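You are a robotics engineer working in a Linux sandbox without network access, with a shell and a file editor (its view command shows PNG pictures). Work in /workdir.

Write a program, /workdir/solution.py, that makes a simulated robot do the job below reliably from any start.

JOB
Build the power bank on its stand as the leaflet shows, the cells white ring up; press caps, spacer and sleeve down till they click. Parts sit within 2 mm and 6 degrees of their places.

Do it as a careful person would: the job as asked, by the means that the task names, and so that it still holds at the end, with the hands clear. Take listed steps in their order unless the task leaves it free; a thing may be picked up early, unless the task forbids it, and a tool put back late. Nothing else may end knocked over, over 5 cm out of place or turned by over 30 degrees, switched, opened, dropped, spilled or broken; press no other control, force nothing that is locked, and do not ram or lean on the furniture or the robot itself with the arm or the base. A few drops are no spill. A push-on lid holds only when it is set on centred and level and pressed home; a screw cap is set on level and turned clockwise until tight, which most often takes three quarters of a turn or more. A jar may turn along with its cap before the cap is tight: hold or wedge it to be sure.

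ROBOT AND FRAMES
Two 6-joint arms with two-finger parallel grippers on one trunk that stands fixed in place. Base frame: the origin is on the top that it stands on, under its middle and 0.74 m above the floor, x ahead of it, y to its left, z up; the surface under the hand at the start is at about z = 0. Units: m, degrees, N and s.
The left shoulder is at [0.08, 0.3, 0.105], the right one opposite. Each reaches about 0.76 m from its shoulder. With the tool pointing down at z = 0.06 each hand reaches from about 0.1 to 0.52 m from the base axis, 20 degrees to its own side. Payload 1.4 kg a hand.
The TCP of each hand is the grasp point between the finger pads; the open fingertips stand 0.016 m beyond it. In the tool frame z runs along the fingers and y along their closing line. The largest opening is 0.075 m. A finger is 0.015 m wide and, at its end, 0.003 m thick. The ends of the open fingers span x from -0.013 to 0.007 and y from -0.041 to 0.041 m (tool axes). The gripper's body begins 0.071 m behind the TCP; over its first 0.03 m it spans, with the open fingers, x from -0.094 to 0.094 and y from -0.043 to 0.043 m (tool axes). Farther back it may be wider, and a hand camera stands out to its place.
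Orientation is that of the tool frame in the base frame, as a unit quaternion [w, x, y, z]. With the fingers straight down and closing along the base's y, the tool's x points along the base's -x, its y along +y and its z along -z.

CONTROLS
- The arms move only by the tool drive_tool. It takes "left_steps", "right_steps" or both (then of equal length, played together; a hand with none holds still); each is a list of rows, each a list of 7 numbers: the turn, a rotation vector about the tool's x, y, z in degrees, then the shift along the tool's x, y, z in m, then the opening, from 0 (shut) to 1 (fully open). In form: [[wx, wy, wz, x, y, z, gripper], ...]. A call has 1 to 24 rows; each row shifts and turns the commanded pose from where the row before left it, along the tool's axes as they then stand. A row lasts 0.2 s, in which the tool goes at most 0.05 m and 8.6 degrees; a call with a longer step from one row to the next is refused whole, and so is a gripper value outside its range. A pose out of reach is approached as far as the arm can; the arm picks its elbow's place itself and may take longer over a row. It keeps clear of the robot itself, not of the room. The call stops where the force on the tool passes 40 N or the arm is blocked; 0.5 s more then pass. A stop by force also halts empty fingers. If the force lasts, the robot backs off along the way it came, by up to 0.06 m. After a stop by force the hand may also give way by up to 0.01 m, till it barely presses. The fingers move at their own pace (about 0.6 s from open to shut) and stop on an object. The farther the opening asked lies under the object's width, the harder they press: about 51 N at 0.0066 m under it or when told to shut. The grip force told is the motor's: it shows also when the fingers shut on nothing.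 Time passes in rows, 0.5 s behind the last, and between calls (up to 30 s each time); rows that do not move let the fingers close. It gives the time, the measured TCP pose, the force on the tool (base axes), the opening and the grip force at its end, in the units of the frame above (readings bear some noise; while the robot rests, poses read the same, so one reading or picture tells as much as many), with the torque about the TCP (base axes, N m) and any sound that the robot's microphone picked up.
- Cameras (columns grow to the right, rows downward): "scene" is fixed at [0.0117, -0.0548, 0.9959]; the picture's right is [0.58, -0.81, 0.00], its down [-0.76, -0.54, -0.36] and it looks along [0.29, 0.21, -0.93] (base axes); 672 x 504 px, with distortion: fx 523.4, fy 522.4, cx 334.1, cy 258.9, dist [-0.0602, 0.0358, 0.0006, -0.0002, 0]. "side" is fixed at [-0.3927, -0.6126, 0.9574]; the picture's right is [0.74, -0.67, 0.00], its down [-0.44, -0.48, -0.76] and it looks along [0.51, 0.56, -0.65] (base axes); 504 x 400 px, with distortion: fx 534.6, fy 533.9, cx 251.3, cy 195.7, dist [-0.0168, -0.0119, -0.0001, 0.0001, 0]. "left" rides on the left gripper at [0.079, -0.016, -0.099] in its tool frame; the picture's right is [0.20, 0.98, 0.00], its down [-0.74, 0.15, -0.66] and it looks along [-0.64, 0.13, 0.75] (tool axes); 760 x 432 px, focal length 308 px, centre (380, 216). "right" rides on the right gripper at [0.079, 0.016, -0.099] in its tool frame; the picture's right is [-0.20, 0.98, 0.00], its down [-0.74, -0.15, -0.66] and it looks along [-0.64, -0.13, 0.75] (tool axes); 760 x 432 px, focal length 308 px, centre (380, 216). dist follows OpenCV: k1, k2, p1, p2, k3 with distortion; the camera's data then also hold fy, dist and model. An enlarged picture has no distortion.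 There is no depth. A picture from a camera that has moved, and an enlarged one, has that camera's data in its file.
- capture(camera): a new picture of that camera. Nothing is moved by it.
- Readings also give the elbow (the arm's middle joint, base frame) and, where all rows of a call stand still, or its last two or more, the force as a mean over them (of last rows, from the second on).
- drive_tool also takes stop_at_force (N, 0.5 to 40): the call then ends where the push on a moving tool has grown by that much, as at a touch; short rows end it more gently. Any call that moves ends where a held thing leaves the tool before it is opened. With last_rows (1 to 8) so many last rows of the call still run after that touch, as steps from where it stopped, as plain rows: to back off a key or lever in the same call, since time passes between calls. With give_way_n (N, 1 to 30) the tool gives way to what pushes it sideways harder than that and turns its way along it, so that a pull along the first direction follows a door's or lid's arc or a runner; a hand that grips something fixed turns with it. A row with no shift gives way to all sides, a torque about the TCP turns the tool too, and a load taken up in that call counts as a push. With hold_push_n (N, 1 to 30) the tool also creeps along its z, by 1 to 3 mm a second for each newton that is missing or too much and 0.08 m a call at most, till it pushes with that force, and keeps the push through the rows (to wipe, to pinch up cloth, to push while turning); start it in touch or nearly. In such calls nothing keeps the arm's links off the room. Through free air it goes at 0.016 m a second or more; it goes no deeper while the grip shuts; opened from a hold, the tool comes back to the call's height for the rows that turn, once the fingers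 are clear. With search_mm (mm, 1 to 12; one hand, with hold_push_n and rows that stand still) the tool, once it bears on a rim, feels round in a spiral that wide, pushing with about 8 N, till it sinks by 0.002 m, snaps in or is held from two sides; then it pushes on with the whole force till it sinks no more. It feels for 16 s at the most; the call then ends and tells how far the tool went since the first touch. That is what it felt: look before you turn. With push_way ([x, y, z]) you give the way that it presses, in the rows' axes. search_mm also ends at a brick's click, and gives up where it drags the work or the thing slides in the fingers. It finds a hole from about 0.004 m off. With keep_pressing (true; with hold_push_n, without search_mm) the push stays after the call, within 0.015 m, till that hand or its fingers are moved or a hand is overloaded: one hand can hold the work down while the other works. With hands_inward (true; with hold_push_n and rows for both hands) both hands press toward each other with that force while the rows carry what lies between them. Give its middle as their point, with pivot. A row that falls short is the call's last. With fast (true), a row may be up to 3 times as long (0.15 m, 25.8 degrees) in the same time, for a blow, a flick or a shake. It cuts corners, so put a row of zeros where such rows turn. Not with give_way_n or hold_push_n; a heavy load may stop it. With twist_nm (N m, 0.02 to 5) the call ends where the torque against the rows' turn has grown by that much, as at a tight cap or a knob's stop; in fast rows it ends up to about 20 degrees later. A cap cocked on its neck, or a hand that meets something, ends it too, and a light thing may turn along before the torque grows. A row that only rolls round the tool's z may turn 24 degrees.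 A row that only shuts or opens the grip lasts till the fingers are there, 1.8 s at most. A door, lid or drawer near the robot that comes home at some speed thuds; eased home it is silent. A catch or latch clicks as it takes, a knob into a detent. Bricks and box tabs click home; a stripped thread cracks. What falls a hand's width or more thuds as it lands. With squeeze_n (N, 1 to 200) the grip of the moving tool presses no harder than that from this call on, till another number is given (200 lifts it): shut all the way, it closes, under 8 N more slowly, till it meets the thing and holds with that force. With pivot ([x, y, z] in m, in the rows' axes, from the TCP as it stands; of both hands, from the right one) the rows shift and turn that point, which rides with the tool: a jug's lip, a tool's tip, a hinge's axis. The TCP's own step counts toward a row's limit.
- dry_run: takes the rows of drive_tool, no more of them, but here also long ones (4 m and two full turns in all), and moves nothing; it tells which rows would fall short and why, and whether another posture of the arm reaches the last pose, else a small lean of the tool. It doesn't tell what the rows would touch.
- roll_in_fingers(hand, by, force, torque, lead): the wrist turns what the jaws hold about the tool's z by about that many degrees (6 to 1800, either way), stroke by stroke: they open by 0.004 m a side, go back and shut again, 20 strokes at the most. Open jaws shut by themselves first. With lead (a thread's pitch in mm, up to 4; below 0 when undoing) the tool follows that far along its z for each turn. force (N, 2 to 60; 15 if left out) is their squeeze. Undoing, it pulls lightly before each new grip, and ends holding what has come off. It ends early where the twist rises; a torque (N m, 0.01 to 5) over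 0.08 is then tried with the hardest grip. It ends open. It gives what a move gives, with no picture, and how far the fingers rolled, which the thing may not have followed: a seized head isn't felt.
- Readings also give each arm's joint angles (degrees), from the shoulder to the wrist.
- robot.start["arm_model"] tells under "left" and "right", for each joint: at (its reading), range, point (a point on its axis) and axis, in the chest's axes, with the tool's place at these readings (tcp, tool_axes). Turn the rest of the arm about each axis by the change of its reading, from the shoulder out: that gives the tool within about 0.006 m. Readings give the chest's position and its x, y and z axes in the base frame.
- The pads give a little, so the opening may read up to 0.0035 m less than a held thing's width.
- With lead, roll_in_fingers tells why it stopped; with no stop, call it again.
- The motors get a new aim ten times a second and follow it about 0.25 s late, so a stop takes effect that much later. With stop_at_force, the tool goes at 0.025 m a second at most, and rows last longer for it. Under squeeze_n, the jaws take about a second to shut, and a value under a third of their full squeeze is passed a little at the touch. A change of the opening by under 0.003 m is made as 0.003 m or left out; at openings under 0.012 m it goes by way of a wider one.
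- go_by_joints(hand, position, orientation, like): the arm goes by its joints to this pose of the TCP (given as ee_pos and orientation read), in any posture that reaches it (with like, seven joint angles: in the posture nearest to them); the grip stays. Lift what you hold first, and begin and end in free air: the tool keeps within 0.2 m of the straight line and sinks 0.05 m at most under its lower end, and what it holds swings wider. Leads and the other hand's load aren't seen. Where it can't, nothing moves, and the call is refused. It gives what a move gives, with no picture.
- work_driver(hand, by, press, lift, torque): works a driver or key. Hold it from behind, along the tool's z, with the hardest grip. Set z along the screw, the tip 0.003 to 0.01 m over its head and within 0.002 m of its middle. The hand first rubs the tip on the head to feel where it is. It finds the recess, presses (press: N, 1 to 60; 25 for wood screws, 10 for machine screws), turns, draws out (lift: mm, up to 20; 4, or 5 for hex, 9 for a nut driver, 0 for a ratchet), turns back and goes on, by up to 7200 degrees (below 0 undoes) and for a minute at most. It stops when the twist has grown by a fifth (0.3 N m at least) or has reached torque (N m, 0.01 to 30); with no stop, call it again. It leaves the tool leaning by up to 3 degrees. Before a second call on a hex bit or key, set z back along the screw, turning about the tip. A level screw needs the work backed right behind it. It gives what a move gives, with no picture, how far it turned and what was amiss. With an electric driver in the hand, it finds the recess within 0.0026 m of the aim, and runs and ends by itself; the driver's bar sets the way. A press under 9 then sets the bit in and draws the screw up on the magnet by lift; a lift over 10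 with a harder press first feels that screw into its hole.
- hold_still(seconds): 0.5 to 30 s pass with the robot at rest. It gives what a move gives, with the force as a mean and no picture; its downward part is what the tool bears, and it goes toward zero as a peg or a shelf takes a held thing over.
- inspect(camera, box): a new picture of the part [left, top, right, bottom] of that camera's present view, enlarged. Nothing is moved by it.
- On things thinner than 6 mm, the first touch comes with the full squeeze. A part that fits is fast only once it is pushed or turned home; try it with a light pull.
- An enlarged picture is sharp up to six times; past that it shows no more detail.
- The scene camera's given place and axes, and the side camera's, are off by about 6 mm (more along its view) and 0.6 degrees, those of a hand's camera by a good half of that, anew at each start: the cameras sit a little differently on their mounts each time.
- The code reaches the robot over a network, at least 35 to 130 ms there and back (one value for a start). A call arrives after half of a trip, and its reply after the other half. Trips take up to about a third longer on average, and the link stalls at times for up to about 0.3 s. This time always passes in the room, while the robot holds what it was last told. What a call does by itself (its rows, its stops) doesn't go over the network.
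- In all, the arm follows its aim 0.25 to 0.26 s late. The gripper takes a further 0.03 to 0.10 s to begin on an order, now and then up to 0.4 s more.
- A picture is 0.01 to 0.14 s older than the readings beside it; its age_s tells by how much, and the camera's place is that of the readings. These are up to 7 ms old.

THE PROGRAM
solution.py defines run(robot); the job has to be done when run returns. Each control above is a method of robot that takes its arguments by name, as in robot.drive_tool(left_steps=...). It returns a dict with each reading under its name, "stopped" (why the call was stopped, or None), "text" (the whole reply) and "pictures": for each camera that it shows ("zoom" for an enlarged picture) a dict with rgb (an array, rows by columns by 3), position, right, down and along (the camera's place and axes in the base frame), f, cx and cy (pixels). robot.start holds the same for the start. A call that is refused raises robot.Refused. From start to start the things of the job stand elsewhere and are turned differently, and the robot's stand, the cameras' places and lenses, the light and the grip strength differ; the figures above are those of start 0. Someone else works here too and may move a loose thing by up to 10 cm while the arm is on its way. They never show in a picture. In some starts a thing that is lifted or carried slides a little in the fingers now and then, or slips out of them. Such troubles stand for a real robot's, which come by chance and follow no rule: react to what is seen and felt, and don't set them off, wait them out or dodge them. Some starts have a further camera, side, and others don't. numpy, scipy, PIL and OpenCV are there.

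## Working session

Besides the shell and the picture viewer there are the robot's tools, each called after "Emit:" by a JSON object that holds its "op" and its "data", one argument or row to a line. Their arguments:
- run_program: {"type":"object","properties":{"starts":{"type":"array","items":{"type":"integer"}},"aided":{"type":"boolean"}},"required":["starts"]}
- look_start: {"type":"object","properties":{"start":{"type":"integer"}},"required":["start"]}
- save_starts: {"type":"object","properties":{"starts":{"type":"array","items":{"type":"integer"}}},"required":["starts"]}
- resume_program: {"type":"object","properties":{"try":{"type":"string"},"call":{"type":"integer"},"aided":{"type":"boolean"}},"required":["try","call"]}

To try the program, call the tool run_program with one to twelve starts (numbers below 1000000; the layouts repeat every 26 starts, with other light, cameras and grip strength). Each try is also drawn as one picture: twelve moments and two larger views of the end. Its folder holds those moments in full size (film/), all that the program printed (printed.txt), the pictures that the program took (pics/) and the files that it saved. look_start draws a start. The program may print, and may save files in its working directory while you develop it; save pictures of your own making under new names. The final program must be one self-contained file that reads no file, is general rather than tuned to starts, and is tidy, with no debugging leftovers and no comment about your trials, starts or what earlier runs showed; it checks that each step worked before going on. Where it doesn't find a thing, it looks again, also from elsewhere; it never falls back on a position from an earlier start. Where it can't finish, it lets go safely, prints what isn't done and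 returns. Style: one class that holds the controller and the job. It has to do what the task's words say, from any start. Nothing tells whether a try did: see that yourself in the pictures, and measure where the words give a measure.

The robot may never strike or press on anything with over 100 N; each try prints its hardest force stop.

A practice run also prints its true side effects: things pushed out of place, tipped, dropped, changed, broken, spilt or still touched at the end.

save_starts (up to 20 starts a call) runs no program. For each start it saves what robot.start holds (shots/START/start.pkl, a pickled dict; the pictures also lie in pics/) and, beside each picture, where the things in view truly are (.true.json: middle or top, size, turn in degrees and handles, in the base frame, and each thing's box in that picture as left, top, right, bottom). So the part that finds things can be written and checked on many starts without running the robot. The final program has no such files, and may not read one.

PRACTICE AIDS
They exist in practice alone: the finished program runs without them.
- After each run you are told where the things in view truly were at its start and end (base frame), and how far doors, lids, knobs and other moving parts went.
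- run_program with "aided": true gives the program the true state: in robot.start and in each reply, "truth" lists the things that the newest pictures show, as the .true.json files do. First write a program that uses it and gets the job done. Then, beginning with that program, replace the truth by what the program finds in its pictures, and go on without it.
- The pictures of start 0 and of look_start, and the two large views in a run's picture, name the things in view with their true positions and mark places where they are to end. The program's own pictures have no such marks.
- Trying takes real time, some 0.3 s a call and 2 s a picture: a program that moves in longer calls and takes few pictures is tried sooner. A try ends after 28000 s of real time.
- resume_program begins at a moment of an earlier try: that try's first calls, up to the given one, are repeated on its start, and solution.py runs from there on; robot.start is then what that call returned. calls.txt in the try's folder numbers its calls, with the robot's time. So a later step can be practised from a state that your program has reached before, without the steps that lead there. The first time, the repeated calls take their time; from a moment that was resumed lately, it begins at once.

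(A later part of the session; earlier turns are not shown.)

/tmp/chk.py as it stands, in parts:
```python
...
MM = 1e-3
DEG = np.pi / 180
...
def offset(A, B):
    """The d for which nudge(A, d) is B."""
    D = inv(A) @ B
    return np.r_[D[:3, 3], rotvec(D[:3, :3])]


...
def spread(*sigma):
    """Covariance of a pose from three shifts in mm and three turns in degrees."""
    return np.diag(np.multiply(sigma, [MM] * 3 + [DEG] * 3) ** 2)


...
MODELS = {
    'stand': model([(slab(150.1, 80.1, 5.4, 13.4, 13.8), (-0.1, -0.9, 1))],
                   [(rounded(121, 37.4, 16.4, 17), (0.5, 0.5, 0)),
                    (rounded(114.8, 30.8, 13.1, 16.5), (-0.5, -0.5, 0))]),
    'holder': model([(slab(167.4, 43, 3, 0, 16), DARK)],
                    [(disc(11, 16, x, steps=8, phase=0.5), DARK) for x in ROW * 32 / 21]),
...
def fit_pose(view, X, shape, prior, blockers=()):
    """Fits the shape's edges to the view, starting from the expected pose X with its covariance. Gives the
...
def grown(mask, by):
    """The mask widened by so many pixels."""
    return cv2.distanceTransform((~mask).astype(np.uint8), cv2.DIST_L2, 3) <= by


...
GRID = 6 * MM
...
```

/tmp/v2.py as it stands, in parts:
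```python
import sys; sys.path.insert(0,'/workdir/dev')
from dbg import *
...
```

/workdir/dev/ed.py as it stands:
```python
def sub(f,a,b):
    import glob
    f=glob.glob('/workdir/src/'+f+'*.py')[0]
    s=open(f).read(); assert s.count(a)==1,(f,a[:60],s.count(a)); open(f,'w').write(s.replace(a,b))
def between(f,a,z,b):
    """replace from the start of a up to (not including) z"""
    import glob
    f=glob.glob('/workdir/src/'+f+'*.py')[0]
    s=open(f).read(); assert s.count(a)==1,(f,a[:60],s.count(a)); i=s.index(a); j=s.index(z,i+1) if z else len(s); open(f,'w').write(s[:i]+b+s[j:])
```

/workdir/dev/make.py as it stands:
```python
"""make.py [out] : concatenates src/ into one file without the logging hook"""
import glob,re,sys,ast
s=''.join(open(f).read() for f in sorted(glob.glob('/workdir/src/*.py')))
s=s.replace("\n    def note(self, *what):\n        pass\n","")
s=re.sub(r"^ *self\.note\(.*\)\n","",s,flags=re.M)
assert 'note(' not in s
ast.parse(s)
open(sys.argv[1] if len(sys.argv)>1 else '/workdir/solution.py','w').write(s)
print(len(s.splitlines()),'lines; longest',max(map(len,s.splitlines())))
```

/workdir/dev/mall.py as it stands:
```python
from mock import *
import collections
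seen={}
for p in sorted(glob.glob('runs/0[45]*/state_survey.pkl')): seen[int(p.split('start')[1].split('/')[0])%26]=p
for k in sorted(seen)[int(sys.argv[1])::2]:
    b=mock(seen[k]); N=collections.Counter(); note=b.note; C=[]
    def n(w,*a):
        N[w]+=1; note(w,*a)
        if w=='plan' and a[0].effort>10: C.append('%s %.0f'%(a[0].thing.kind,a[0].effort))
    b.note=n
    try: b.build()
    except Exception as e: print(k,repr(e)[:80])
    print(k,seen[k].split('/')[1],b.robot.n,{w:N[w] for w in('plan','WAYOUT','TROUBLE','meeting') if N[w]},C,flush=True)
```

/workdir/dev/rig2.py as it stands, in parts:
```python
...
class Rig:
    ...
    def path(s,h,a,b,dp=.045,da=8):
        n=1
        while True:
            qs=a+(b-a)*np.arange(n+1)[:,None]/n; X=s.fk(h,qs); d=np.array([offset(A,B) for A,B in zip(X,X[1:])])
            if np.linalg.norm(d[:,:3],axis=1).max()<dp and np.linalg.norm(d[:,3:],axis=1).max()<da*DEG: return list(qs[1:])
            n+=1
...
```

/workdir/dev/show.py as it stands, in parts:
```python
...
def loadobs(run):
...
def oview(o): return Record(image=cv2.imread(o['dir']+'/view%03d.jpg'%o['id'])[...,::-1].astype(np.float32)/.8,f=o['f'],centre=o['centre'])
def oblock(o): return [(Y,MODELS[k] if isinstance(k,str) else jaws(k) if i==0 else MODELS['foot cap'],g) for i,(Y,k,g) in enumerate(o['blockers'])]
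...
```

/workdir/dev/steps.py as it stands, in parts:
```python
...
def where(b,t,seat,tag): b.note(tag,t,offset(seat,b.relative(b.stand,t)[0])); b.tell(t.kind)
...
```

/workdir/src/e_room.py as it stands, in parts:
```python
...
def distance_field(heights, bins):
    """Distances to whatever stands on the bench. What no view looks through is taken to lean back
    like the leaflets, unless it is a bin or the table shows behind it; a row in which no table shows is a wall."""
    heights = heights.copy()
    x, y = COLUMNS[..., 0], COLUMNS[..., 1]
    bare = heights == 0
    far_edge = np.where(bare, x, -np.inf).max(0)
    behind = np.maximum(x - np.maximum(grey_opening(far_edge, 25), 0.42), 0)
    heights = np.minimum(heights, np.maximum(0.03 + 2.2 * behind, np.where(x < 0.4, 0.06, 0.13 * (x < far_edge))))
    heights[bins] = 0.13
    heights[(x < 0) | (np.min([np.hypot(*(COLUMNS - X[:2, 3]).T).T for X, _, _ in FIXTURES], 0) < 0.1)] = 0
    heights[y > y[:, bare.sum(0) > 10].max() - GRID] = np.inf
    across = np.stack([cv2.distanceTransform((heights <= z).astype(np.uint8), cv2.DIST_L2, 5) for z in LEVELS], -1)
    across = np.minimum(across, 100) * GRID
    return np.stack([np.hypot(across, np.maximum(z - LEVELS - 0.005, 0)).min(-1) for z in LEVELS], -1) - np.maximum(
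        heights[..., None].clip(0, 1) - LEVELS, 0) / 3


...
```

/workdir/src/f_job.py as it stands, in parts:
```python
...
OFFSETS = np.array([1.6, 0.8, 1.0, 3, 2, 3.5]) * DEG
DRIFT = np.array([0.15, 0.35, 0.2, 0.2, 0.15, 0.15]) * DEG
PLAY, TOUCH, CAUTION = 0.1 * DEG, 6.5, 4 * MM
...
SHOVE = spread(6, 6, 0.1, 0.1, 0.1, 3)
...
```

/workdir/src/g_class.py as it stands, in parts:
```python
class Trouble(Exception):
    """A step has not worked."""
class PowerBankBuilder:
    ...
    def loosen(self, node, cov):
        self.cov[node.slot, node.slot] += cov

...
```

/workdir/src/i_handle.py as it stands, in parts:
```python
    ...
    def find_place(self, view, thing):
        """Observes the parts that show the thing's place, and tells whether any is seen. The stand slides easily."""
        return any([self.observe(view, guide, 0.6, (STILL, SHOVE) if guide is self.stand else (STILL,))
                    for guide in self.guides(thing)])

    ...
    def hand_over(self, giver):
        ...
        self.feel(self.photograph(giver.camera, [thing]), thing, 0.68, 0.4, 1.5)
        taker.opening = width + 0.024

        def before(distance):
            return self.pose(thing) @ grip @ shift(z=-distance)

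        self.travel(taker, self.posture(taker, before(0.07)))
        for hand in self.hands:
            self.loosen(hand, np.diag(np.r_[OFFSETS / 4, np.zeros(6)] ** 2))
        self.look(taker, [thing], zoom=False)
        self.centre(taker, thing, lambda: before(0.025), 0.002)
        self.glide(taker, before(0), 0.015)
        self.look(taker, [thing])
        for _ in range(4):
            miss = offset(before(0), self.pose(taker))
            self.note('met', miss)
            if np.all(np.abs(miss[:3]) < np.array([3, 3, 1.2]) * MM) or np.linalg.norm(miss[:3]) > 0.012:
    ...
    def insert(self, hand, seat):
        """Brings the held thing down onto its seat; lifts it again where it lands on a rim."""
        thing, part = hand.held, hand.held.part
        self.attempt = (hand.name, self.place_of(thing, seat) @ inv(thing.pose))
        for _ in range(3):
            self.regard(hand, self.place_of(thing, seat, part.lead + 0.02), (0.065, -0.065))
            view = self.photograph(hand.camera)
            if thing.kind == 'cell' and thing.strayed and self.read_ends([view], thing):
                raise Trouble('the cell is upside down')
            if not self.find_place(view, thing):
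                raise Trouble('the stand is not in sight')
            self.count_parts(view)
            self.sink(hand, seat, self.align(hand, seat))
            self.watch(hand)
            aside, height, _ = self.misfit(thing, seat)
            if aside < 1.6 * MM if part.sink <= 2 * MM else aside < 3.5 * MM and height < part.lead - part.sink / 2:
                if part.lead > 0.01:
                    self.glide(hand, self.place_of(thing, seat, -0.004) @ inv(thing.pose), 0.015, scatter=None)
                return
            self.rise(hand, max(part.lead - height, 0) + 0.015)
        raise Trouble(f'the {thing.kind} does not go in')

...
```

View /workdir/v/a.png

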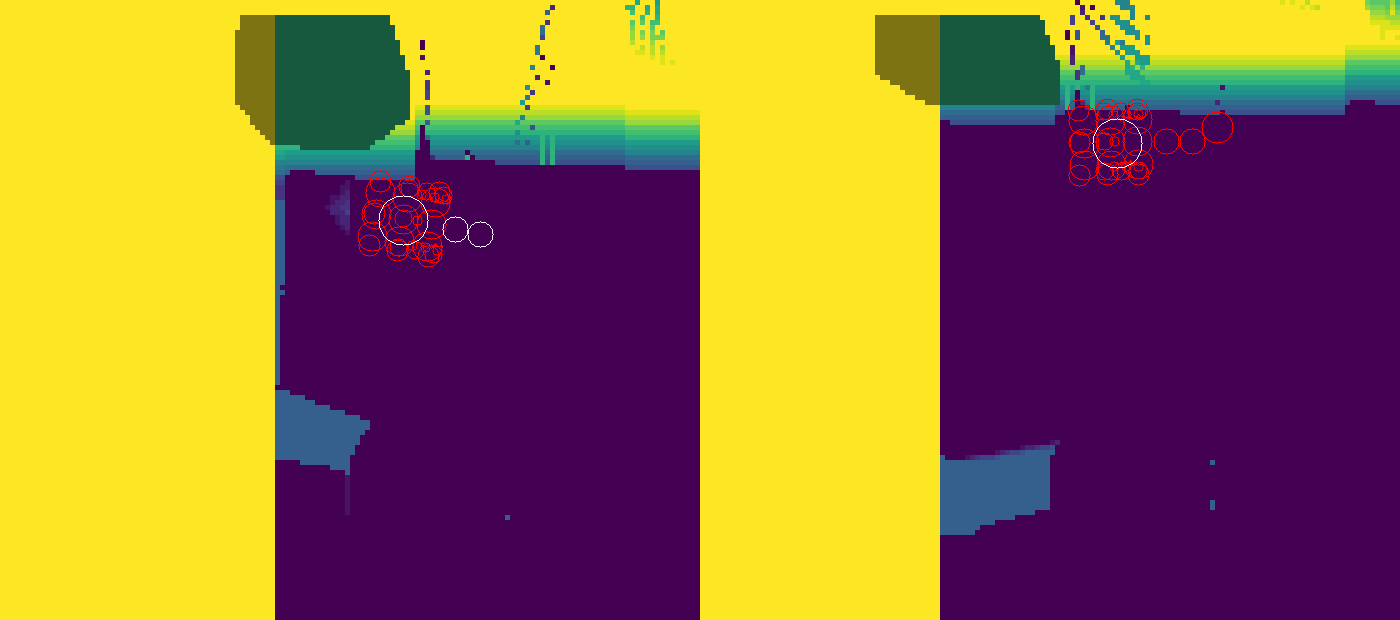

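```bash
cd /workdir; export OMP_NUM_THREADS=1; cat > /tmp/e3.py <<'E'
import sys; sys.path.insert(0,'/workdir/dev')
from ed import *
sub('e',"""    heights = np.minimum(heights, np.maximum(0.03 + 2.2 * behind, np.where(x < 0.4, 0.06, 0.13 * (x < far_edge))))
""","""    upright = (x < far_edge) & (x >= 0.4) | grown(bins, 0.06 / GRID)
    heights = np.minimum(heights, np.maximum(0.03 + 2.2 * behind, np.where(upright, 0.13, 0.06 * (x < 0.4))))
""")
sub('e',"unless it is a bin or the table shows behind it; a row in which no table shows is a wall.","unless it is at a bin or the table shows behind it; a row with no table in it is a wall.")
E
python3 /tmp/e3.py; python3 /tmp/v2.py | grep -v tcp; python3 dev/show.py 065_start208 464,465 "cols=2,gamma=.8"; grep -c "TROUBLE the stand is not in sight" runs/05*/log.txt runs/06*/log.txt | grep -v ":0"
```

```text
[[ 0.423  0.36   0.131  0.014 -0.006]
 [ 0.417  0.326  0.132  0.014  0.   ]
 [ 0.414  0.326  0.114  0.011  0.003]
 [ 0.41   0.36   0.145  0.018  0.009]]
bins 844 [0.464 0.328] [0.62  0.532]
[[ 0.509  0.329  0.116  0.014 -0.014]
 [ 0.507  0.333  0.098  0.011 -0.007]
 [ 0.509  0.363  0.124  0.014 -0.005]
 [ 0.497  0.324  0.129  0.018 -0.001]]
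bins 613 [0.518 0.388] [0.62  0.604]
runs/053_start59/log.txt:1
runs/053_start72/log.txt:1
runs/054_start86/log.txt:1
runs/054_start91/log.txt:1
runs/056_start129/log.txt:1
runs/059_start140/log.txt:1
runs/065_start156/log.txt:1
runs/065_start208/log.txt:2
```

View /workdir/v/a.png

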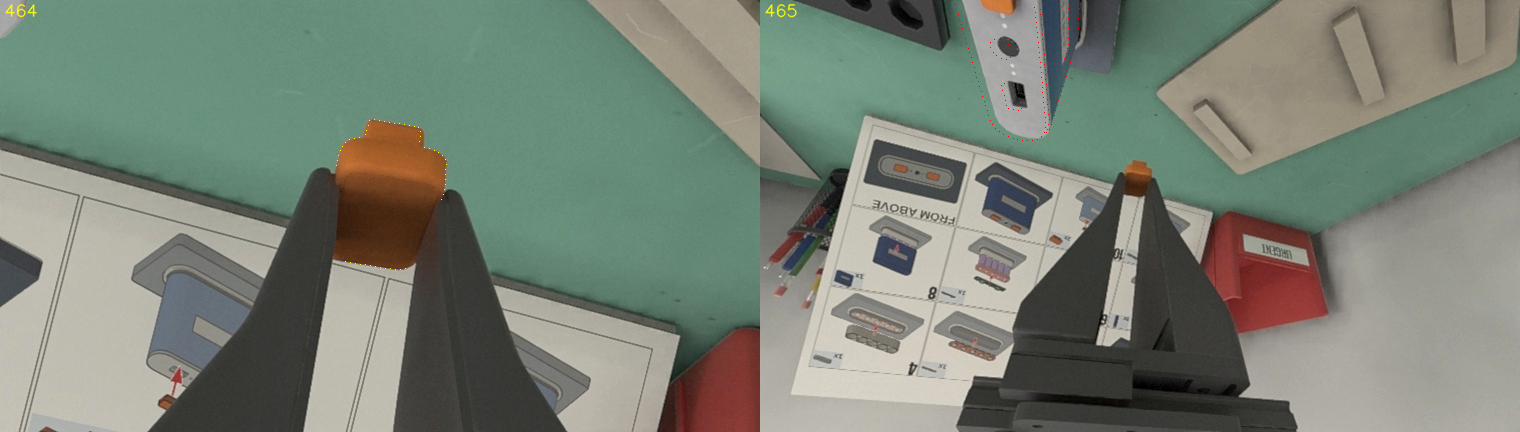

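```bash
cd /workdir; export OMP_NUM_THREADS=1; for f in $(grep -l "TROUBLE the stand is not in sight" runs/05*/log.txt runs/06*/log.txt); do echo $f; grep -B3 "TROUBLE the stand is not in sight" $f | grep observe | cut -c1-100; done; grep -n "def measure" -A22 src/g_class.py; grep -n "^def fit_pose" -A62 src/d_vision.py; cat dev/show.py | head -30
```

```text
runs/053_start59/log.txt
530 observe dust cap left f1230 OK m0.94 s0.53 [1.6 0.0 -0.2 -0.9 -0.8 -0.5]
531 observe top cap left f307 NO None
531 observe sleeve left f307 NO m0.56 s0.18 [-2.1 -0.2 -2.1 -0.4 0.2 0.1]
runs/053_start72/log.txt
84 observe plate left f556 OK m0.94 s0.77 [0.7 -0.1 -0.3 0.5 -0.1 -0.2]
85 observe stand left f307 NO m0.60 s0.54 [1.2 1.8 -0.6 0.1 -0.2 0.1]
85 observe stand left f307 OK m0.65 s0.55 [17.6 1.9 -0.5 0.2 -0.1 0.0]
runs/054_start86/log.txt
282 observe cell right f307 NO m0.36 s0.16 [-0.7 0.4 1.0 0.2 0.1 0.0]
282 observe cell right f307 NO m0.56 s0.30 [0.9 -7.3 3.3 -0.7 -0.4 -0.6]
runs/054_start91/log.txt
277 observe cell left f663 OK m0.88 s0.82 [2.7 0.8 -0.8 0.4 -0.7 0.4]
277 observe cell left f663 OK m0.75 s0.81 [3.8 0.9 0.3 0.6 -2.2 0.4]
runs/056_start129/log.txt
509 observe dust cap right f1230 OK m0.98 s0.48 [-0.0 -0.2 -0.9 0.3 -0.2 0.1]
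510 observe top cap right f307 NO m0.60 s0.91 [5.0 3.5 1.5 0.1 -0.2 -0.6]
510 observe sleeve right f307 NO m0.44 s0.84 [-1.9 1.6 3.7 0.2 0.7 -0.2]
runs/059_start140/log.txt
490 observe dust cap right f1230 OK m0.93 s0.51 [2.1 -0.1 -0.7 0.5 -0.5 0.3]
491 observe top cap right f307 NO m0.51 s0.97 [6.0 2.9 3.3 0.4 0.0 -0.8]
491 observe sleeve right f307 NO m0.51 s0.62 [1.5 -2.8 2.6 -0.1 -0.4 0.3]
runs/065_start156/log.txt
433 observe dust cap left f1230 OK m0.94 s0.53 [2.6 0.2 -0.6 -0.1 0.5 -0.5]
434 observe top cap left f307 NO None
434 observe sleeve left f307 NO m0.55 s0.17 [-0.5 3.7 -1.0 0.3 0.1 0.0]
runs/065_start208/log.txt
464 observe dust cap left f1230 OK m0.94 s0.58 [0.6 0.1 -3.5 -0.6 0.6 -0.2]
465 observe top cap left f307 NO None
465 observe sleeve left f307 NO m0.49 s0.20 [-1.3 3.4 -1.5 0.4 0.2 -0.4]
497 observe dust cap left f1230 OK m1.00 s0.40 [1.0 0.2 -2.2 0.1 -1.2 0.1]
498 observe top cap left f307 NO None
498 observe sleeve left f307 NO m0.58 s0.32 [0.9 2.9 -0.6 0.2 -0.0 0.1]
201:    def measure(self, view, thing, moved):
202-        """The fit of a thing in the view, where enough of it shows."""
203-        Z, H = self.relative(view.camera, thing)
204-        if not np.any(inside(view, pixels(view, apply(Z, thing.shape.corners)))):
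205-            return None
206-        prior = 1.5 * (H @ self.cov @ H.T + moved) + spread(0.4, 0.4, 0.4, 0.3, 0.3, 0.3)
207-        shape = thing.shape if self.pose(thing)[2, 2] > 0.7 else FALLEN_MODELS[thing.kind]
208-        fit = fit_pose(view, Z, shape, prior, self.blockers(view, thing, Z))
209-        self.note('observe', view, thing, Z, fit, fit is not None and fit.match > 0.6)
210-        if fit and self.mistaken(thing, self.pose(view.camera) @ fit.pose):
211-            return None
212-        if fit and np.trace(prior[:3, :3]) > 0.016 ** 2:
213-            return fit if fit.match + min(fit.share, 0.75) / 2 > 1.13 else None
214-        return fit if fit and (fit.share >= 0.15 or fit.count >= 25 and fit.match > 0.8) else None
215-
216-    def observe(self, view, thing, least=0.6, moves=(STILL,)):
217-        """Corrects the estimate by how the thing shows in the view, and tells whether it does. It may have
218-        moved by any of the given spreads, but a wider one has to fit clearly better than a plausible narrow one."""
219-        best = None
220-        for moved in moves:
221-            fit = self.measure(view, thing, moved) if least < 1 else None
222-            if fit and fit.match >= least:
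223-                best, least = (fit, moved), fit.match - 0.15 * (fit.surprise > 30)
173:def fit_pose(view, X, shape, prior, blockers=()):
174-    """Fits the shape's edges to the view, starting from the expected pose X with its covariance. Gives the
175-    pose, the information that the picture holds about it, its pull against the expectation and the surprise in
176-    that, the matched share of the edges in sight, and the share that is in sight; None where next to nothing is."""
177-    points, normals, _, _ = outline(view, X, shape, 12, blockers)
178-    if len(points) < 5:
179-        return None
180-    rates = pixel_rates(view, X, points, normals)
181-    reach = 2.5 * np.sqrt(np.sum(rates @ prior * rates, 1).mean())
182-    view = cropped(view, pixels(view, apply(X, shape.corners)), 3 * reach + 20)
183-    Y = X
184-    if reach > 9:
185-        Y, factor = rough_pose(view, X, shape, prior, blockers)
186-        reach = 4 * factor
187-    stiffness = np.linalg.inv(prior)
188-    for reach in (max(reach, 4), max(reach / 1.5, 4), max(reach / 2.5, 3), max(reach / 4, 3), 3):
189-        level = shrunk(view, reach / 7)
190-        reach = int(round(min(reach, 7)))
191-        points, normals, weights, share = outline(level, Y, shape, 4, blockers)
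192-        if len(points) < 8:
193-            return None
194-        where = pixels(level, apply(Y, points))
195-        offsets, good = edge_offsets(level, where, normals, weights, reach)
196-        goal = where + offsets[:, None] * normals
197-        for _ in range(3):
198-            miss = np.sum((goal - pixels(level, apply(Y, points))) * normals, 1)
199-            rates = pixel_rates(level, Y, points, normals)
200-            w = good / (1 + (miss / (0.35 * reach)) ** 2) ** 2 * min(1.0, 60 / len(points))
201-            information = rates.T @ (rates * w[:, None])
202-            Y = nudge(Y, np.linalg.solve(information + stiffness, rates.T @ (w * miss) + stiffness @ offset(Y, X)))
203-    close = max(1.2, 0.3 * MM * view.f / Y[2, 3])
204-    pull = stiffness @ offset(X, Y)
205-    return Record(pose=Y, information=information, pull=pull, surprise=pull @ offset(X, Y),
206-                  match=np.mean(good & (np.abs(miss) < close)), share=share, count=len(points))
207-
208-
209-def cell_end(view, X):
210-    """Which end of a cell shows where the pose X has its top: 1 for the white ring round the nub, -1 for the
211-    plain metal one, and 0 where it faces away."""
212-    where = pixels(view, apply(X, [disc(radius, 64.3) for radius in np.linspace(2.5, 5.8, 10)]))
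213-    if unit(inv(X)[:3, 3] - EZ * 0.064)[2] < 0.2 or not inside(view, where).all():
214-        return 0
215-    white = sample(view.image, where).min(-1)
216-    return np.sign(np.median(np.ptp(white, axis=0)) / white.mean() - 0.15)
217-
218-
219-def mosaic(whole, tiles, zoom):
220-    """One undistorted view from enlarged pictures of the same camera, evened out in brightness."""
221-    height, width = np.multiply(whole['rgb'].shape[:2], zoom)
222-    view = Record(image=np.zeros((height, width, 3), np.float32), f=whole['f'] * zoom,
223-                  centre=np.array([whole['cx'], whole['cy']]) * zoom - 0.5)
224-    gain = table_gain(whole['rgb'])
225-    gain = np.ones(3) if gain is None else gain
226-    for tile in tiles:
227-        k = view.f / tile['f']
228-        move = np.c_[np.eye(2) * k, view.centre - k * (np.array([tile['cx'], tile['cy']]) - 0.5)]
229-        rgb = tile['rgb'].astype(np.float32)
230-        same = cv2.warpAffine(whole['rgb'], np.c_[np.eye(2) * zoom / k, (0.5 * (zoom - 1) - move[:, 2]) / k],
231-                              rgb.shape[1::-1], borderMode=cv2.BORDER_REPLICATE)
232-        rgb *= (gain * np.median((same[::6, ::6] + 1.0) / (rgb[::6, ::6] + 1.0))).astype(np.float32)
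233-        cv2.warpAffine(rgb, move, (int(width), int(height)), view.image, borderMode=cv2.BORDER_TRANSPARENT)
234-    return view
235-
from ana import *
def loadobs(run):
    O=[]
    with open(sorted(glob.glob(f'/workdir/runs/{run}*/obs.pkl'),key=len)[0] if '/' not in run else run+'/obs.pkl','rb') as f:
        while True:
            try: O.append(pickle.load(f))
            except EOFError: break
    d=os.path.dirname(f.name)
    for o in O: o['dir']=d
    return O
def oview(o): return Record(image=cv2.imread(o['dir']+'/view%03d.jpg'%o['id'])[...,::-1].astype(np.float32)/.8,f=o['f'],centre=o['centre'])
def oblock(o): return [(Y,MODELS[k] if isinstance(k,str) else jaws(k) if i==0 else MODELS['foot cap'],g) for i,(Y,k,g) in enumerate(o['blockers'])]
def show(run,ns,cols=2,k=1,gamma=.7,lines=True,out='/workdir/v/a.png',crop=None):
    O=loadobs(run); ims=[]
    for n in ns:
        L=[o for o in O if o['n']==n and o['kind'] in MODELS]; v=oview(L[0]); L=[o for o in L if o['id']==L[0]['id']]
        im=draw(v,[],k,gamma)
        for o in L if lines else []:
            X=o['fit'].pose if o['fit'] else o['Z']; P=outline(v,X,MODELS[o['kind']],5/k,oblock(o))[0]
            for p in np.round((pixels(v,apply(X,P))+.5)*k-.5).astype(int): im[p[1],p[0]]=(0,255,255) if o['good'] else (0,0,255)
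        if crop: im=im[int(crop[1]*k):int(crop[3]*k),int(crop[0]*k):int(crop[2]*k)]
        ims.append(im)
    mont(ims,cols,out,ns)
if __name__=='__main__':
    a=sys.argv; show(a[1],[int(x) for x in a[2].split(',')],**eval('dict(%s)'%(a[3] if len(a)>3 else '')))
```

```bash
cd /workdir; export OMP_NUM_THREADS=1; cat > /tmp/t1.py <<'E'
import sys; sys.path.insert(0,'/workdir/dev')
from show import *
U=np.array([MM]*3+[DEG]*3)
for run,n in (('053_start59',531),('056_start129',510),('059_start140',491),('065_start156',434),('065_start208',465),('065_start208',498)):
    try: O=[o for o in loadobs(run) if o['n']==n]
    except Exception as e: print(run,'no data'); continue
    for o in O:
        try: v=oview(o)
        except Exception: print(run,'no picture'); break
        out=[]
        for P in (spread(1.5,1.5,1.5,.5,.5,.5),spread(1.5,1.5,1.5,.5,.5,.5)+1.5*SHOVE):
            f=fit_pose(v,o['Z'],MODELS[o['kind']],P,oblock(o))
            out.append('None' if not f else 'm%.2f s%.2f n%d %s'%(f.match,f.share,f.count,(offset(o['Z'],f.pose)/U).round(1)))
        print(run,n,o['kind'],' | '.join(out))
E
python3 /tmp/t1.py
```

```text
053_start59 531 top cap m0.94 s0.72 n107 [-0.8 -0.2 -3.4 -0.   0.5  0.1] | m0.94 s0.72 n107 [-0.9 -0.1 -3.3  0.   0.5  0.2]
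053_start59 531 sleeve m0.54 s0.19 n46 [-1.5  0.  -0.9 -0.1 -0.3  0. ] | m0.21 s0.41 n103 [-10.5   9.1  -0.3  -0.1  -0.1  -9.3]
056_start129 510 top cap m0.93 s0.84 n113 [-1.   2.5  2.9 -0.   0.2 -0.1] | m0.96 s0.84 n112 [-1.5  3.2  2.   0.1  0.1 -0.3]
056_start129 510 sleeve m0.61 s0.51 n130 [-1.9  1.7  1.9 -0.3 -0.  -0.1] | m0.64 s0.47 n121 [-2.4  2.2  1.1 -0.2  0.1  0.1]
059_start140 491 top cap m0.90 s0.99 n134 [-0.6  2.4  4.1  0.1  0.5 -0.4] | m0.89 s1.00 n133 [-0.9  2.9  3.6  0.2  0.4 -0.7]
059_start140 491 sleeve m0.65 s0.52 n141 [ 1.4 -2.6  2.1  0.5  0.1  0.1] | m0.67 s0.47 n127 [ 2.3 -3.2  1.2  0.4 -0.1  0.5]
065_start156 434 top cap m0.99 s0.42 n110 [ 0.2  2.7 -2.   0.   0.2  0.1] | m0.98 s0.42 n110 [ 0.1  2.8 -1.8  0.1  0.3  0.1]
065_start156 434 sleeve m0.43 s0.17 n75 [-0.2  3.4 -0.8 -0.1  0.   0.1] | m0.09 s0.09 n56 [-32.1  19.4  -1.3  -0.1  -0.1   1.3]
065_start208 465 top cap m0.97 s0.46 n113 [-0.4  2.3 -2.1  0.   0.2  0.1] | m0.97 s0.46 n113 [-0.6  2.4 -1.9  0.1  0.3  0.2]
065_start208 465 sleeve m0.38 s0.20 n82 [-0.3  2.9 -0.8  0.  -0.  -0. ] | m0.48 s0.17 n75 [-9.8  4.9 -0.6 -0.1 -0.1  0.5]
065_start208 498 top cap m1.00 s0.58 n126 [ 1.7  2.3 -0.6  0.   0.   0.1] | m1.00 s0.58 n126 [ 1.8  2.3 -0.7  0.  -0.   0.1]
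065_start208 498 sleeve m0.36 s0.30 n97 [ 0.7  2.5 -0.1 -0.3  0.  -0. ] | m0.35 s0.36 n113 [ 3.7  2.4  0.  -0.1  0.  -0.9]
```

```bash
cd /workdir; cat > /tmp/st7.py <<'E'
import sys,glob,re,numpy as np
R={}
for d in glob.glob('/workdir/runs/05[3-9]_*')+glob.glob('/workdir/runs/06[05]_*'):
    try: L=open(d+'/log.txt').read().split('\n')
    except: continue
    first=None;n0=None
    for l in L:
        m=re.match(r'(\d+) observe ([a-z ]+?) (left|right) f30\d (OK|NO) (None|m([\d.]+) s([\d.]+) \[([^\]]*)\])',l)
        if m and m[1]!=n0: n0=m[1]; first=m
        a=re.match(r'(\d+) align ([a-z ]+?) \[',l)
        if a and first and int(a[1])-int(first[1])<6:
            R.setdefault((a[2],first[2]),[]).append((float(first[6] or 0),float(first[7] or 0),*(np.array((first[8] or '0 0 0').split(),float)[:3])))
        if a: first=None
for k,v in R.items():
    v=np.array(v)
    if len(v)>10: print(k,len(v),'match pct',np.percentile(v[:,0],[2,10,25,50]).round(2),'<.8: %.2f'%(v[:,0]<.8).mean(),'offset rms',np.sqrt((v[v[:,0]>.8,2:]**2).mean(0)).round(1),'max',np.abs(v[v[:,0]>.8,2:]).max(0))
E
python3 /tmp/st7.py
```

```text
('foot cap', 'stand') 90 match pct [0.7  0.76 0.8  0.88] <.8: 0.22 offset rms [1.7 1.1 1.6] max [5.  3.3 3.3]
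('plate', 'stand') 81 match pct [0.7  0.76 0.82 0.86] <.8: 0.16 offset rms [2.1 1.  1.3] max [13.8  3.2  3. ]
('spacer', 'stand') 84 match pct [0.75 0.77 0.83 0.88] <.8: 0.15 offset rms [1.7 1.6 2.1] max [4.7 4.9 6.4]
('cell', 'spacer') 387 match pct [0.78 0.89 0.93 0.97] <.8: 0.03 offset rms [1.6 1.5 1.5] max [ 8.2 12.5  5.5]
('bridge', 'spacer') 76 match pct [0.14 0.55 0.71 0.79] <.8: 0.51 offset rms [1.6 1.3 0.9] max [3.5 2.4 2.2]
('board', 'bridge') 71 match pct [0.97 0.98 0.99 1.  ] <.8: 0.00 offset rms [1.5 1.3 1.2] max [7.4 5.4 3. ]
('sleeve', 'bridge') 70 match pct [0.58 0.65 0.68 0.72] <.8: 0.63 offset rms [2.5 1.1 1.1] max [5.3 2.3 2.5]
('top cap', 'sleeve') 68 match pct [0.89 0.96 0.98 0.99] <.8: 0.01 offset rms [2.1 1.3 2.2] max [7.7 4.2 4.5]
('dust cap', 'top cap') 223 match pct [0.   0.86 0.95 0.99] <.8: 0.06 offset rms [1.4 1.3 1.3] max [4.6 4.4 5.8]
```

```bash
cd /workdir; export OMP_NUM_THREADS=1; cat > /tmp/e4.py <<'E'
import sys; sys.path.insert(0,'/workdir/dev')
from ed import *
sub('f',"""DRIFT = np.array(""","""WANDER = np.diag(np.r_[OFFSETS / 4, np.zeros(6)] ** 2)
DRIFT = np.array(""")
sub('i',"self.loosen(hand, np.diag(np.r_[OFFSETS / 4, np.zeros(6)] ** 2))","self.loosen(hand, WANDER)")
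sub('i',"""            if not self.find_place(view, thing):
                raise Trouble('the stand is not in sight')
""","""            if thing.kind == 'dust cap':  # its guides are so near the camera that the arm's errors show the most
                self.loosen(hand, WANDER)
            if not self.find_place(view, thing):
                raise Trouble('the stand is not in sight')
""")
E
python3 /tmp/e4.py; show(){ n=$(grep -n "$2" runs/065_start$1/log.txt | head -1 | cut -d: -f1); sed -n "$((n-$3)),$((n+$4))p" runs/065_start$1/log.txt | grep -v "scene\|TEXT every\| mv \|route" | cut -c1-150; echo; }; show 208 "TROUBLE the dust cap is not where" 12 45; show 156 "TROUBLE the dust cap is not where" 12 45; show 71 "TROUBLE the board" 16 4;  show 128 "TROUBLE the top cap" 16 4
```

```text
418 fitted dust cap True 1
   TRUE dust cap [25.3 0.0 108.0] [0.104, 0.113] yaw 1.0 tilt 0
SNAP dustcap1 418
418 PLAN dust cap [125 168 0] tilt 0 left w20 skew [0 0] tip [0 0 4] lean -0 roll -0 cost 8.5 aside
420 observe dust cap left f307 OK m1.00 s1.00 [0.5 0.4 -0.1 -0.0 -0.0 -0.2]
422 observe dust cap left f1230 NO m0.00 s1.00 [0.0 0.0 0.0 -0.0 -0.0 -0.0]
423 observe dust cap left f1230 NO m0.00 s1.00 [0.0 0.0 0.0 0.0 -0.0 -0.0]
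423 observe dust cap left f1230 NO None
423 LOST dust cap [125 168 5]
423 TROUBLE the dust cap is not where it was
SNAP search438 438
438 rough dust cap [62 125 5]
449 observe stand kept f307 OK m0.76 s0.04 [-1.0 -3.1 -0.4 -0.2 0.0 -0.4]
   TRUTH dust cap [61 126 5] z [0.0, 0.009] yaw -139.0 tilt 0 | est [60 124 8] yaw -144 tilt 7
SNAP close450 450
450 observe dust cap kept f1230 OK m0.97 s1.00 [2.0 -1.6 -1.6 -7.2 -2.1 4.9]
450 observe dust cap kept f1230 OK m0.78 s1.00 [0.0 -0.3 -2.2 -6.8 9.9 3.9]
450 observe dust cap kept f1230 NO m0.59 s1.00 [3.8 1.8 5.4 -1.4 2.4 -5.8]
450 observe dust cap kept f1230 OK m0.77 s1.00 [2.1 -1.4 2.3 -6.4 -9.9 -3.9]
450 observe dust cap kept f1230 OK m0.97 s1.00 [1.7 -0.5 1.9 -0.2 -1.1 4.2]
450 observe dust cap kept f1230 OK m0.98 s1.00 [-0.5 0.5 1.2 0.3 -0.6 3.7]
450 observe dust cap kept f1230 OK m0.61 s1.00 [-1.4 5.7 -0.0 0.4 3.0 2.2]
450 observe dust cap kept f1230 NO m0.52 s1.00 [0.2 2.3 0.5 0.2 2.9 2.1]
450 observe dust cap kept f1230 NO m0.57 s1.00 [-2.6 1.9 -2.6 -0.2 2.9 1.5]
450 observe dust cap kept f1230 NO m0.47 s1.00 [6.3 6.4 3.7 -1.2 4.2 2.0]
450 observe dust cap kept f1230 OK m0.64 s1.00 [2.9 -2.2 3.6 0.7 4.0 0.8]
450 observe dust cap kept f1230 NO m0.38 s1.00 [8.6 -7.9 -2.4 0.8 -11.5 -0.7]
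450 observe dust cap kept f1230 OK m0.65 s1.00 [-0.9 1.3 -2.5 -2.3 3.7 -0.8]
450 observe dust cap kept f1230 NO m0.46 s1.00 [8.3 12.4 -1.3 0.5 -3.0 -0.5]
450 observe dust cap kept f1230 OK m0.62 s1.00 [5.6 5.3 -0.3 -0.1 0.3 -3.2]
450 observe dust cap kept f1230 OK m0.70 s1.00 [-0.6 -0.6 -4.8 -0.6 -0.3 -4.0]
450 observe dust cap kept f1230 OK m0.96 s1.00 [0.2 -0.4 -0.3 -0.2 -0.3 0.4]
450 observe dust cap kept f1230 OK m0.75 s1.00 [-1.5 1.5 -0.8 0.7 11.2 -0.2]
450 observe dust cap kept f1230 OK m0.61 s1.00 [3.4 4.6 6.3 0.5 -0.2 0.4]
450 observe dust cap kept f1230 OK m0.75 s1.00 [1.3 -1.3 1.0 0.8 -11.6 0.2]
450 observe dust cap kept f1230 OK m0.97 s1.00 [2.4 -1.6 0.3 -0.5 -0.8 1.2]
450 observe dust cap kept f1230 OK m0.98 s1.00 [0.1 0.0 -0.1 0.1 -0.2 -0.0]
450 observe dust cap kept f1230 NO m0.60 s1.00 [5.6 5.9 5.8 0.2 0.3 -0.4]
450 observe dust cap kept f1230 OK m0.77 s1.00 [-0.8 -0.0 0.3 -0.2 4.2 0.3]
450 identify dust cap 7:150/96 172:58/76 29:0/0 150:0/0 29:0/0 150:0/0 0r:209/97 59r:25/60 59r:14/57 90r:25/63 90r:27/64 180r:58/69 1:141/96 178:58/75
450 observe dust cap kept f1230 OK m0.97 s1.00 [1.7 -0.5 1.9 -0.2 -1.1 4.2]
450 observe dust cap kept f1230 OK m0.98 s1.00 [-0.8 0.8 -0.3 0.3 -0.0 -0.3]
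450 IDENT True

390 fitted dust cap True 1
   TRUE dust cap [25.3 0.0 108.0] [0.104, 0.113] yaw 0.0 tilt 0
SNAP dustcap1 390
390 PLAN dust cap [125 168 0] tilt 0 left w20 skew [0 0] tip [0 0 4] lean -0 roll -0 cost 8.5 aside
392 observe dust cap left f307 OK m0.96 s1.00 [1.4 1.5 -0.6 -0.1 -0.0 0.3]
394 observe dust cap left f1230 NO m0.00 s1.00 [-0.0 0.0 0.0 0.0 -0.0 -0.0]
395 observe dust cap left f1230 NO m0.00 s1.00 [0.0 0.0 0.0 -0.0 -0.0 -0.0]
395 observe dust cap left f1230 NO None
395 LOST dust cap [126 167 5]
395 TROUBLE the dust cap is not where it was
SNAP search410 410
410 rough dust cap [92 81 6]
413 observe stand kept f307 OK m0.66 s0.34 [-2.6 0.5 -0.4 0.3 0.5 -0.1]
   TRUTH dust cap [93 82 5] z [0.0, 0.009] yaw -115.0 tilt 0 | est [90 81 6] yaw 65 tilt 48
SNAP close418 418
418 observe dust cap kept f1230 OK m0.64 s1.00 [2.8 -1.8 -3.4 -19.4 -0.6 -0.2]
418 observe dust cap kept f1230 OK m0.75 s1.00 [0.1 0.1 -0.3 -0.5 1.5 -0.2]
418 observe dust cap kept f1230 NO m0.60 s1.00 [4.7 -1.9 6.1 -9.5 -5.5 -0.8]
418 observe dust cap kept f1230 OK m0.76 s1.00 [0.6 -0.4 -0.2 -1.4 -1.3 0.2]
418 observe dust cap kept f1230 OK m0.94 s1.00 [2.8 1.5 0.2 0.6 -0.4 -1.1]
418 observe dust cap kept f1230 OK m0.98 s1.00 [0.3 -1.7 2.2 1.4 0.6 -0.0]
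418 observe dust cap kept f1230 NO m0.56 s1.00 [3.8 1.2 -2.5 -0.3 -1.3 -0.2]
418 observe dust cap kept f1230 OK m0.65 s1.00 [-0.2 0.9 -0.8 -0.1 -0.1 -0.3]
418 observe dust cap kept f1230 NO m0.54 s1.00 [3.7 7.7 -1.4 0.9 -1.2 -1.2]
418 observe dust cap kept f1230 NO m0.37 s1.00 [-1.9 6.9 -0.3 1.1 7.5 4.0]
418 observe dust cap kept f1230 OK m0.65 s1.00 [1.2 -0.1 -3.1 -0.5 -0.7 0.2]
418 observe dust cap kept f1230 OK m0.63 s1.00 [-0.5 0.3 -1.1 -0.2 -0.2 -0.4]
418 observe dust cap kept f1230 OK m0.62 s1.00 [-4.0 -2.9 3.2 0.3 -1.6 -0.7]
418 observe dust cap kept f1230 OK m0.73 s1.00 [0.8 -2.2 0.9 0.2 0.5 0.9]
418 observe dust cap kept f1230 NO m0.57 s1.00 [6.1 -4.7 0.1 -0.0 0.3 0.7]
418 observe dust cap kept f1230 OK m0.66 s1.00 [-1.3 -1.7 -1.3 0.4 0.2 0.8]
418 observe dust cap kept f1230 NO m0.60 s1.00 [3.3 0.2 -3.9 -2.1 3.2 0.7]
418 observe dust cap kept f1230 OK m0.76 s1.00 [0.0 -0.0 0.4 -0.7 0.4 -0.1]
418 observe dust cap kept f1230 NO m0.59 s1.00 [3.7 -0.7 4.4 -2.4 -5.9 -0.8]
418 observe dust cap kept f1230 OK m0.76 s1.00 [0.1 -0.2 -0.6 -0.9 -0.3 0.0]
418 observe dust cap kept f1230 OK m0.94 s1.00 [2.6 3.2 -2.0 -0.3 -1.1 -1.1]
418 observe dust cap kept f1230 OK m0.98 s1.00 [-0.0 0.1 -0.1 0.7 0.2 0.1]
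418 observe dust cap kept f1230 NO m0.57 s1.00 [5.5 -6.4 7.2 -1.5 0.7 0.4]
418 observe dust cap kept f1230 OK m0.89 s1.00 [-0.1 2.3 -0.4 10.6 1.9 1.3]
418 identify dust cap 47:67/75 132:62/76 25:0/0 154:0/0 17:0/0 162:0/0 0r:211/97 59r:39/64 59r:8/54 90r:53/65 90r:66/73 180r:41/65 47:62/76 132:61/76 
418 observe dust cap kept f1230 OK m0.94 s1.00 [2.8 1.5 0.2 0.6 -0.4 -1.1]
418 observe dust cap kept f1230 OK m0.98 s1.00 [-2.3 -3.2 2.2 0.5 0.9 1.1]
418 IDENT True
   TRUTH dust cap [93 82 5] z [0.0, 0.009] yaw -115.0 tilt 0 | est [91 83 5] yaw 65 tilt 1
418 PLAN dust cap [91 83 0] tilt 1 left w12 skew [0 0] tip [0 0 6] lean 20 roll -1 cost 1.7 seat 26/1

379 lowered [1.30 -0.89 -1.30 0.11 -0.12 0.16]
380 lowered [2.22 -1.99 -1.19 0.09 -0.17 0.24]
381 width board 18.30
384 observe board left f732 OK m0.64 s0.85 [-1.5 -0.2 -3.5 -0.9 8.5 0.2]
384 observe board left f732 NO m0.29 s0.65 [-20.1 -0.5 5.3 -1.4 -14.0 -1.0]
385 observe board left f307 OK m0.62 s0.90 [-4.1 0.2 -7.2 -0.1 15.5 0.8]
387 observe board left f732 OK m0.66 s0.84 [-1.6 -0.2 -3.5 0.1 8.5 0.2]
387 observe board left f732 NO m0.34 s0.81 [26.0 2.4 -14.6 1.7 20.5 3.4]
388 observe board left f307 NO m0.17 s1.00 [-48.8 -0.2 8.2 -0.1 29.9 0.2]
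388 TROUBLE the board sits badly in the fingers
390 observe board left f732 OK m0.70 s0.84 [-1.7 -0.2 -3.4 -0.0 8.5 0.2]
390 observe board left f732 OK m0.78 s0.85 [-0.9 -0.2 -3.6 -0.5 8.9 0.3]

580 lowered [0.18 -0.57 -1.06 -0.04 0.11 0.14]
581 lowered [0.67 -1.47 -0.15 -0.01 0.11 0.13]
582 width top cap 28.80
585 observe top cap left f638 OK m0.65 s0.87 [-1.0 0.0 -0.1 0.3 0.1 0.1]
585 observe top cap left f638 OK m0.67 s0.87 [-1.0 -0.0 0.0 0.4 -0.1 0.0]
586 observe top cap left f307 OK m0.70 s0.87 [-0.8 -0.0 -0.1 0.2 -0.3 -0.0]
588 observe top cap left f638 NO m0.48 s0.90 [-2.9 -0.5 1.6 0.3 1.0 0.7]
588 observe top cap left f638 NO m0.51 s0.89 [-3.2 -0.5 1.7 0.3 1.2 0.8]
589 observe top cap left f307 NO m0.17 s0.83 [7.4 -0.1 5.3 -0.4 55.9 -0.1]
589 TROUBLE the top cap sits badly in the fingers
591 observe top cap left f638 OK m0.89 s0.87 [-1.0 -0.0 0.1 0.2 -0.1 0.1]
591 observe top cap left f638 OK m0.90 s0.87 [-1.0 -0.0 0.1 0.2 -0.1 0.1]
```

```bash
cd /workdir; export OMP_NUM_THREADS=1; sed -i "s#runs/0\[45\]\*/state_survey#runs/0[456]*/state_survey#" dev/mall.py; (timeout 550 python3 dev/mall.py 0 > /tmp/m0.txt 2>&1 & timeout 550 python3 dev/mall.py 1 > /tmp/m1.txt 2>&1; wait); cat /tmp/m0.txt /tmp/m1.txt | sort -n | cut -c1-170
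```

```text
0 065_start208 305 {'plan': 15} []
cell: the cell does not go in
1 060_start131 335 {'plan': 14} []
2 060_start132 381 {'plan': 16} []
3 060_start133 295 {'plan': 14} []
4 065_start134 316 {'plan': 15} []
5 056_start135 298 {'plan': 14, 'WAYOUT': 1} ['dust cap 30']
5 AttributeError("'Fake' object has no attribute 'capture'")
6 059_start136 336 {'plan': 14} []
7 061_start111 309 {'plan': 15} []
8 059_start138 326 {'plan': 14} []
9 061_start113 327 {'plan': 14} []
10 061_start114 300 {'plan': 14} []
11 061_start115 319 {'plan': 14} []
12 061_start116 317 {'plan': 14} []
13 061_start117 332 {'plan': 14} []
14 061_start118 339 {'plan': 15} []
15 059_start145 306 {'plan': 14} []
16 065_start120 312 {'plan': 14} []
17 059_start147 314 {'plan': 14} []
18 065_start200 359 {'plan': 15} []
19 065_start71 284 {'plan': 14} []
20 065_start124 342 {'plan': 16} []
21 061_start73 314 {'plan': 15} []
22 061_start74 191 {'plan': 8, 'TROUBLE': 1} []
22 AttributeError("'Fake' object has no attribute 'capture'")
23 065_start127 327 {'plan': 16} []
24 065_start128 342 {'plan': 16} []
25 065_start207 330 {'plan': 15} []
```

```bash
cd /workdir; python3 dev/make.py; cp solution.py dev/fallback_066.py; python3 - <<'E'
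import ast,builtins,re
src=open('/workdir/solution.py').read(); t=ast.parse(src)
defs=[n.name for n in ast.walk(t) if isinstance(n,(ast.FunctionDef,ast.ClassDef))]
names=[x.id for n in t.body if isinstance(n,ast.Assign) for g in n.targets for x in ast.walk(g) if isinstance(x,ast.Name)]
print('unused:',[d for d in defs+names if len(re.findall(r'\b'+d+r'\b',src))<2])
print('classes:',[n.name for n in t.body if isinstance(n,ast.ClassDef)], 'file io:',re.findall(r'\bopen\(|pickle|truth',src))
exec(compile(t,'s','exec'),{})
E
grep -n "#" solution.py | grep -v "# -----" | cut -c1-140
```

```text
2687 lines; longest 120
unused: ['__init__']
classes: ['Trouble', 'PowerBankBuilder'] file io: []
274:FALLEN_MODELS = {**MODELS, 'board': board(LIGHT)}  # the walls of the ports are only bright when they face up
514:# Ranges of log(red / green), log(blue / green) and brightness.
566:    if kind == 'cell':  # from above, little but its white top shows
694:# Each ball on the arm is a blend of the five points of the chain, and has a radius.
883:# Where there is no room for a straight grip, the fingers come askew, and the part gives way as they close.
897:# The sleeve is too wide to be gripped as it lies. One finger dips into an open end, under the upper wall,
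898:# and tips it up about its far edge till the wall is in line with the fingers and can be pinched.
928:# How far the left and the right arm swing outward, and how the wrists are rolled to see what is beside the bases.
2434:            if thing.kind == 'dust cap':  # its guides are so near the camera that the arm's errors show the most
```

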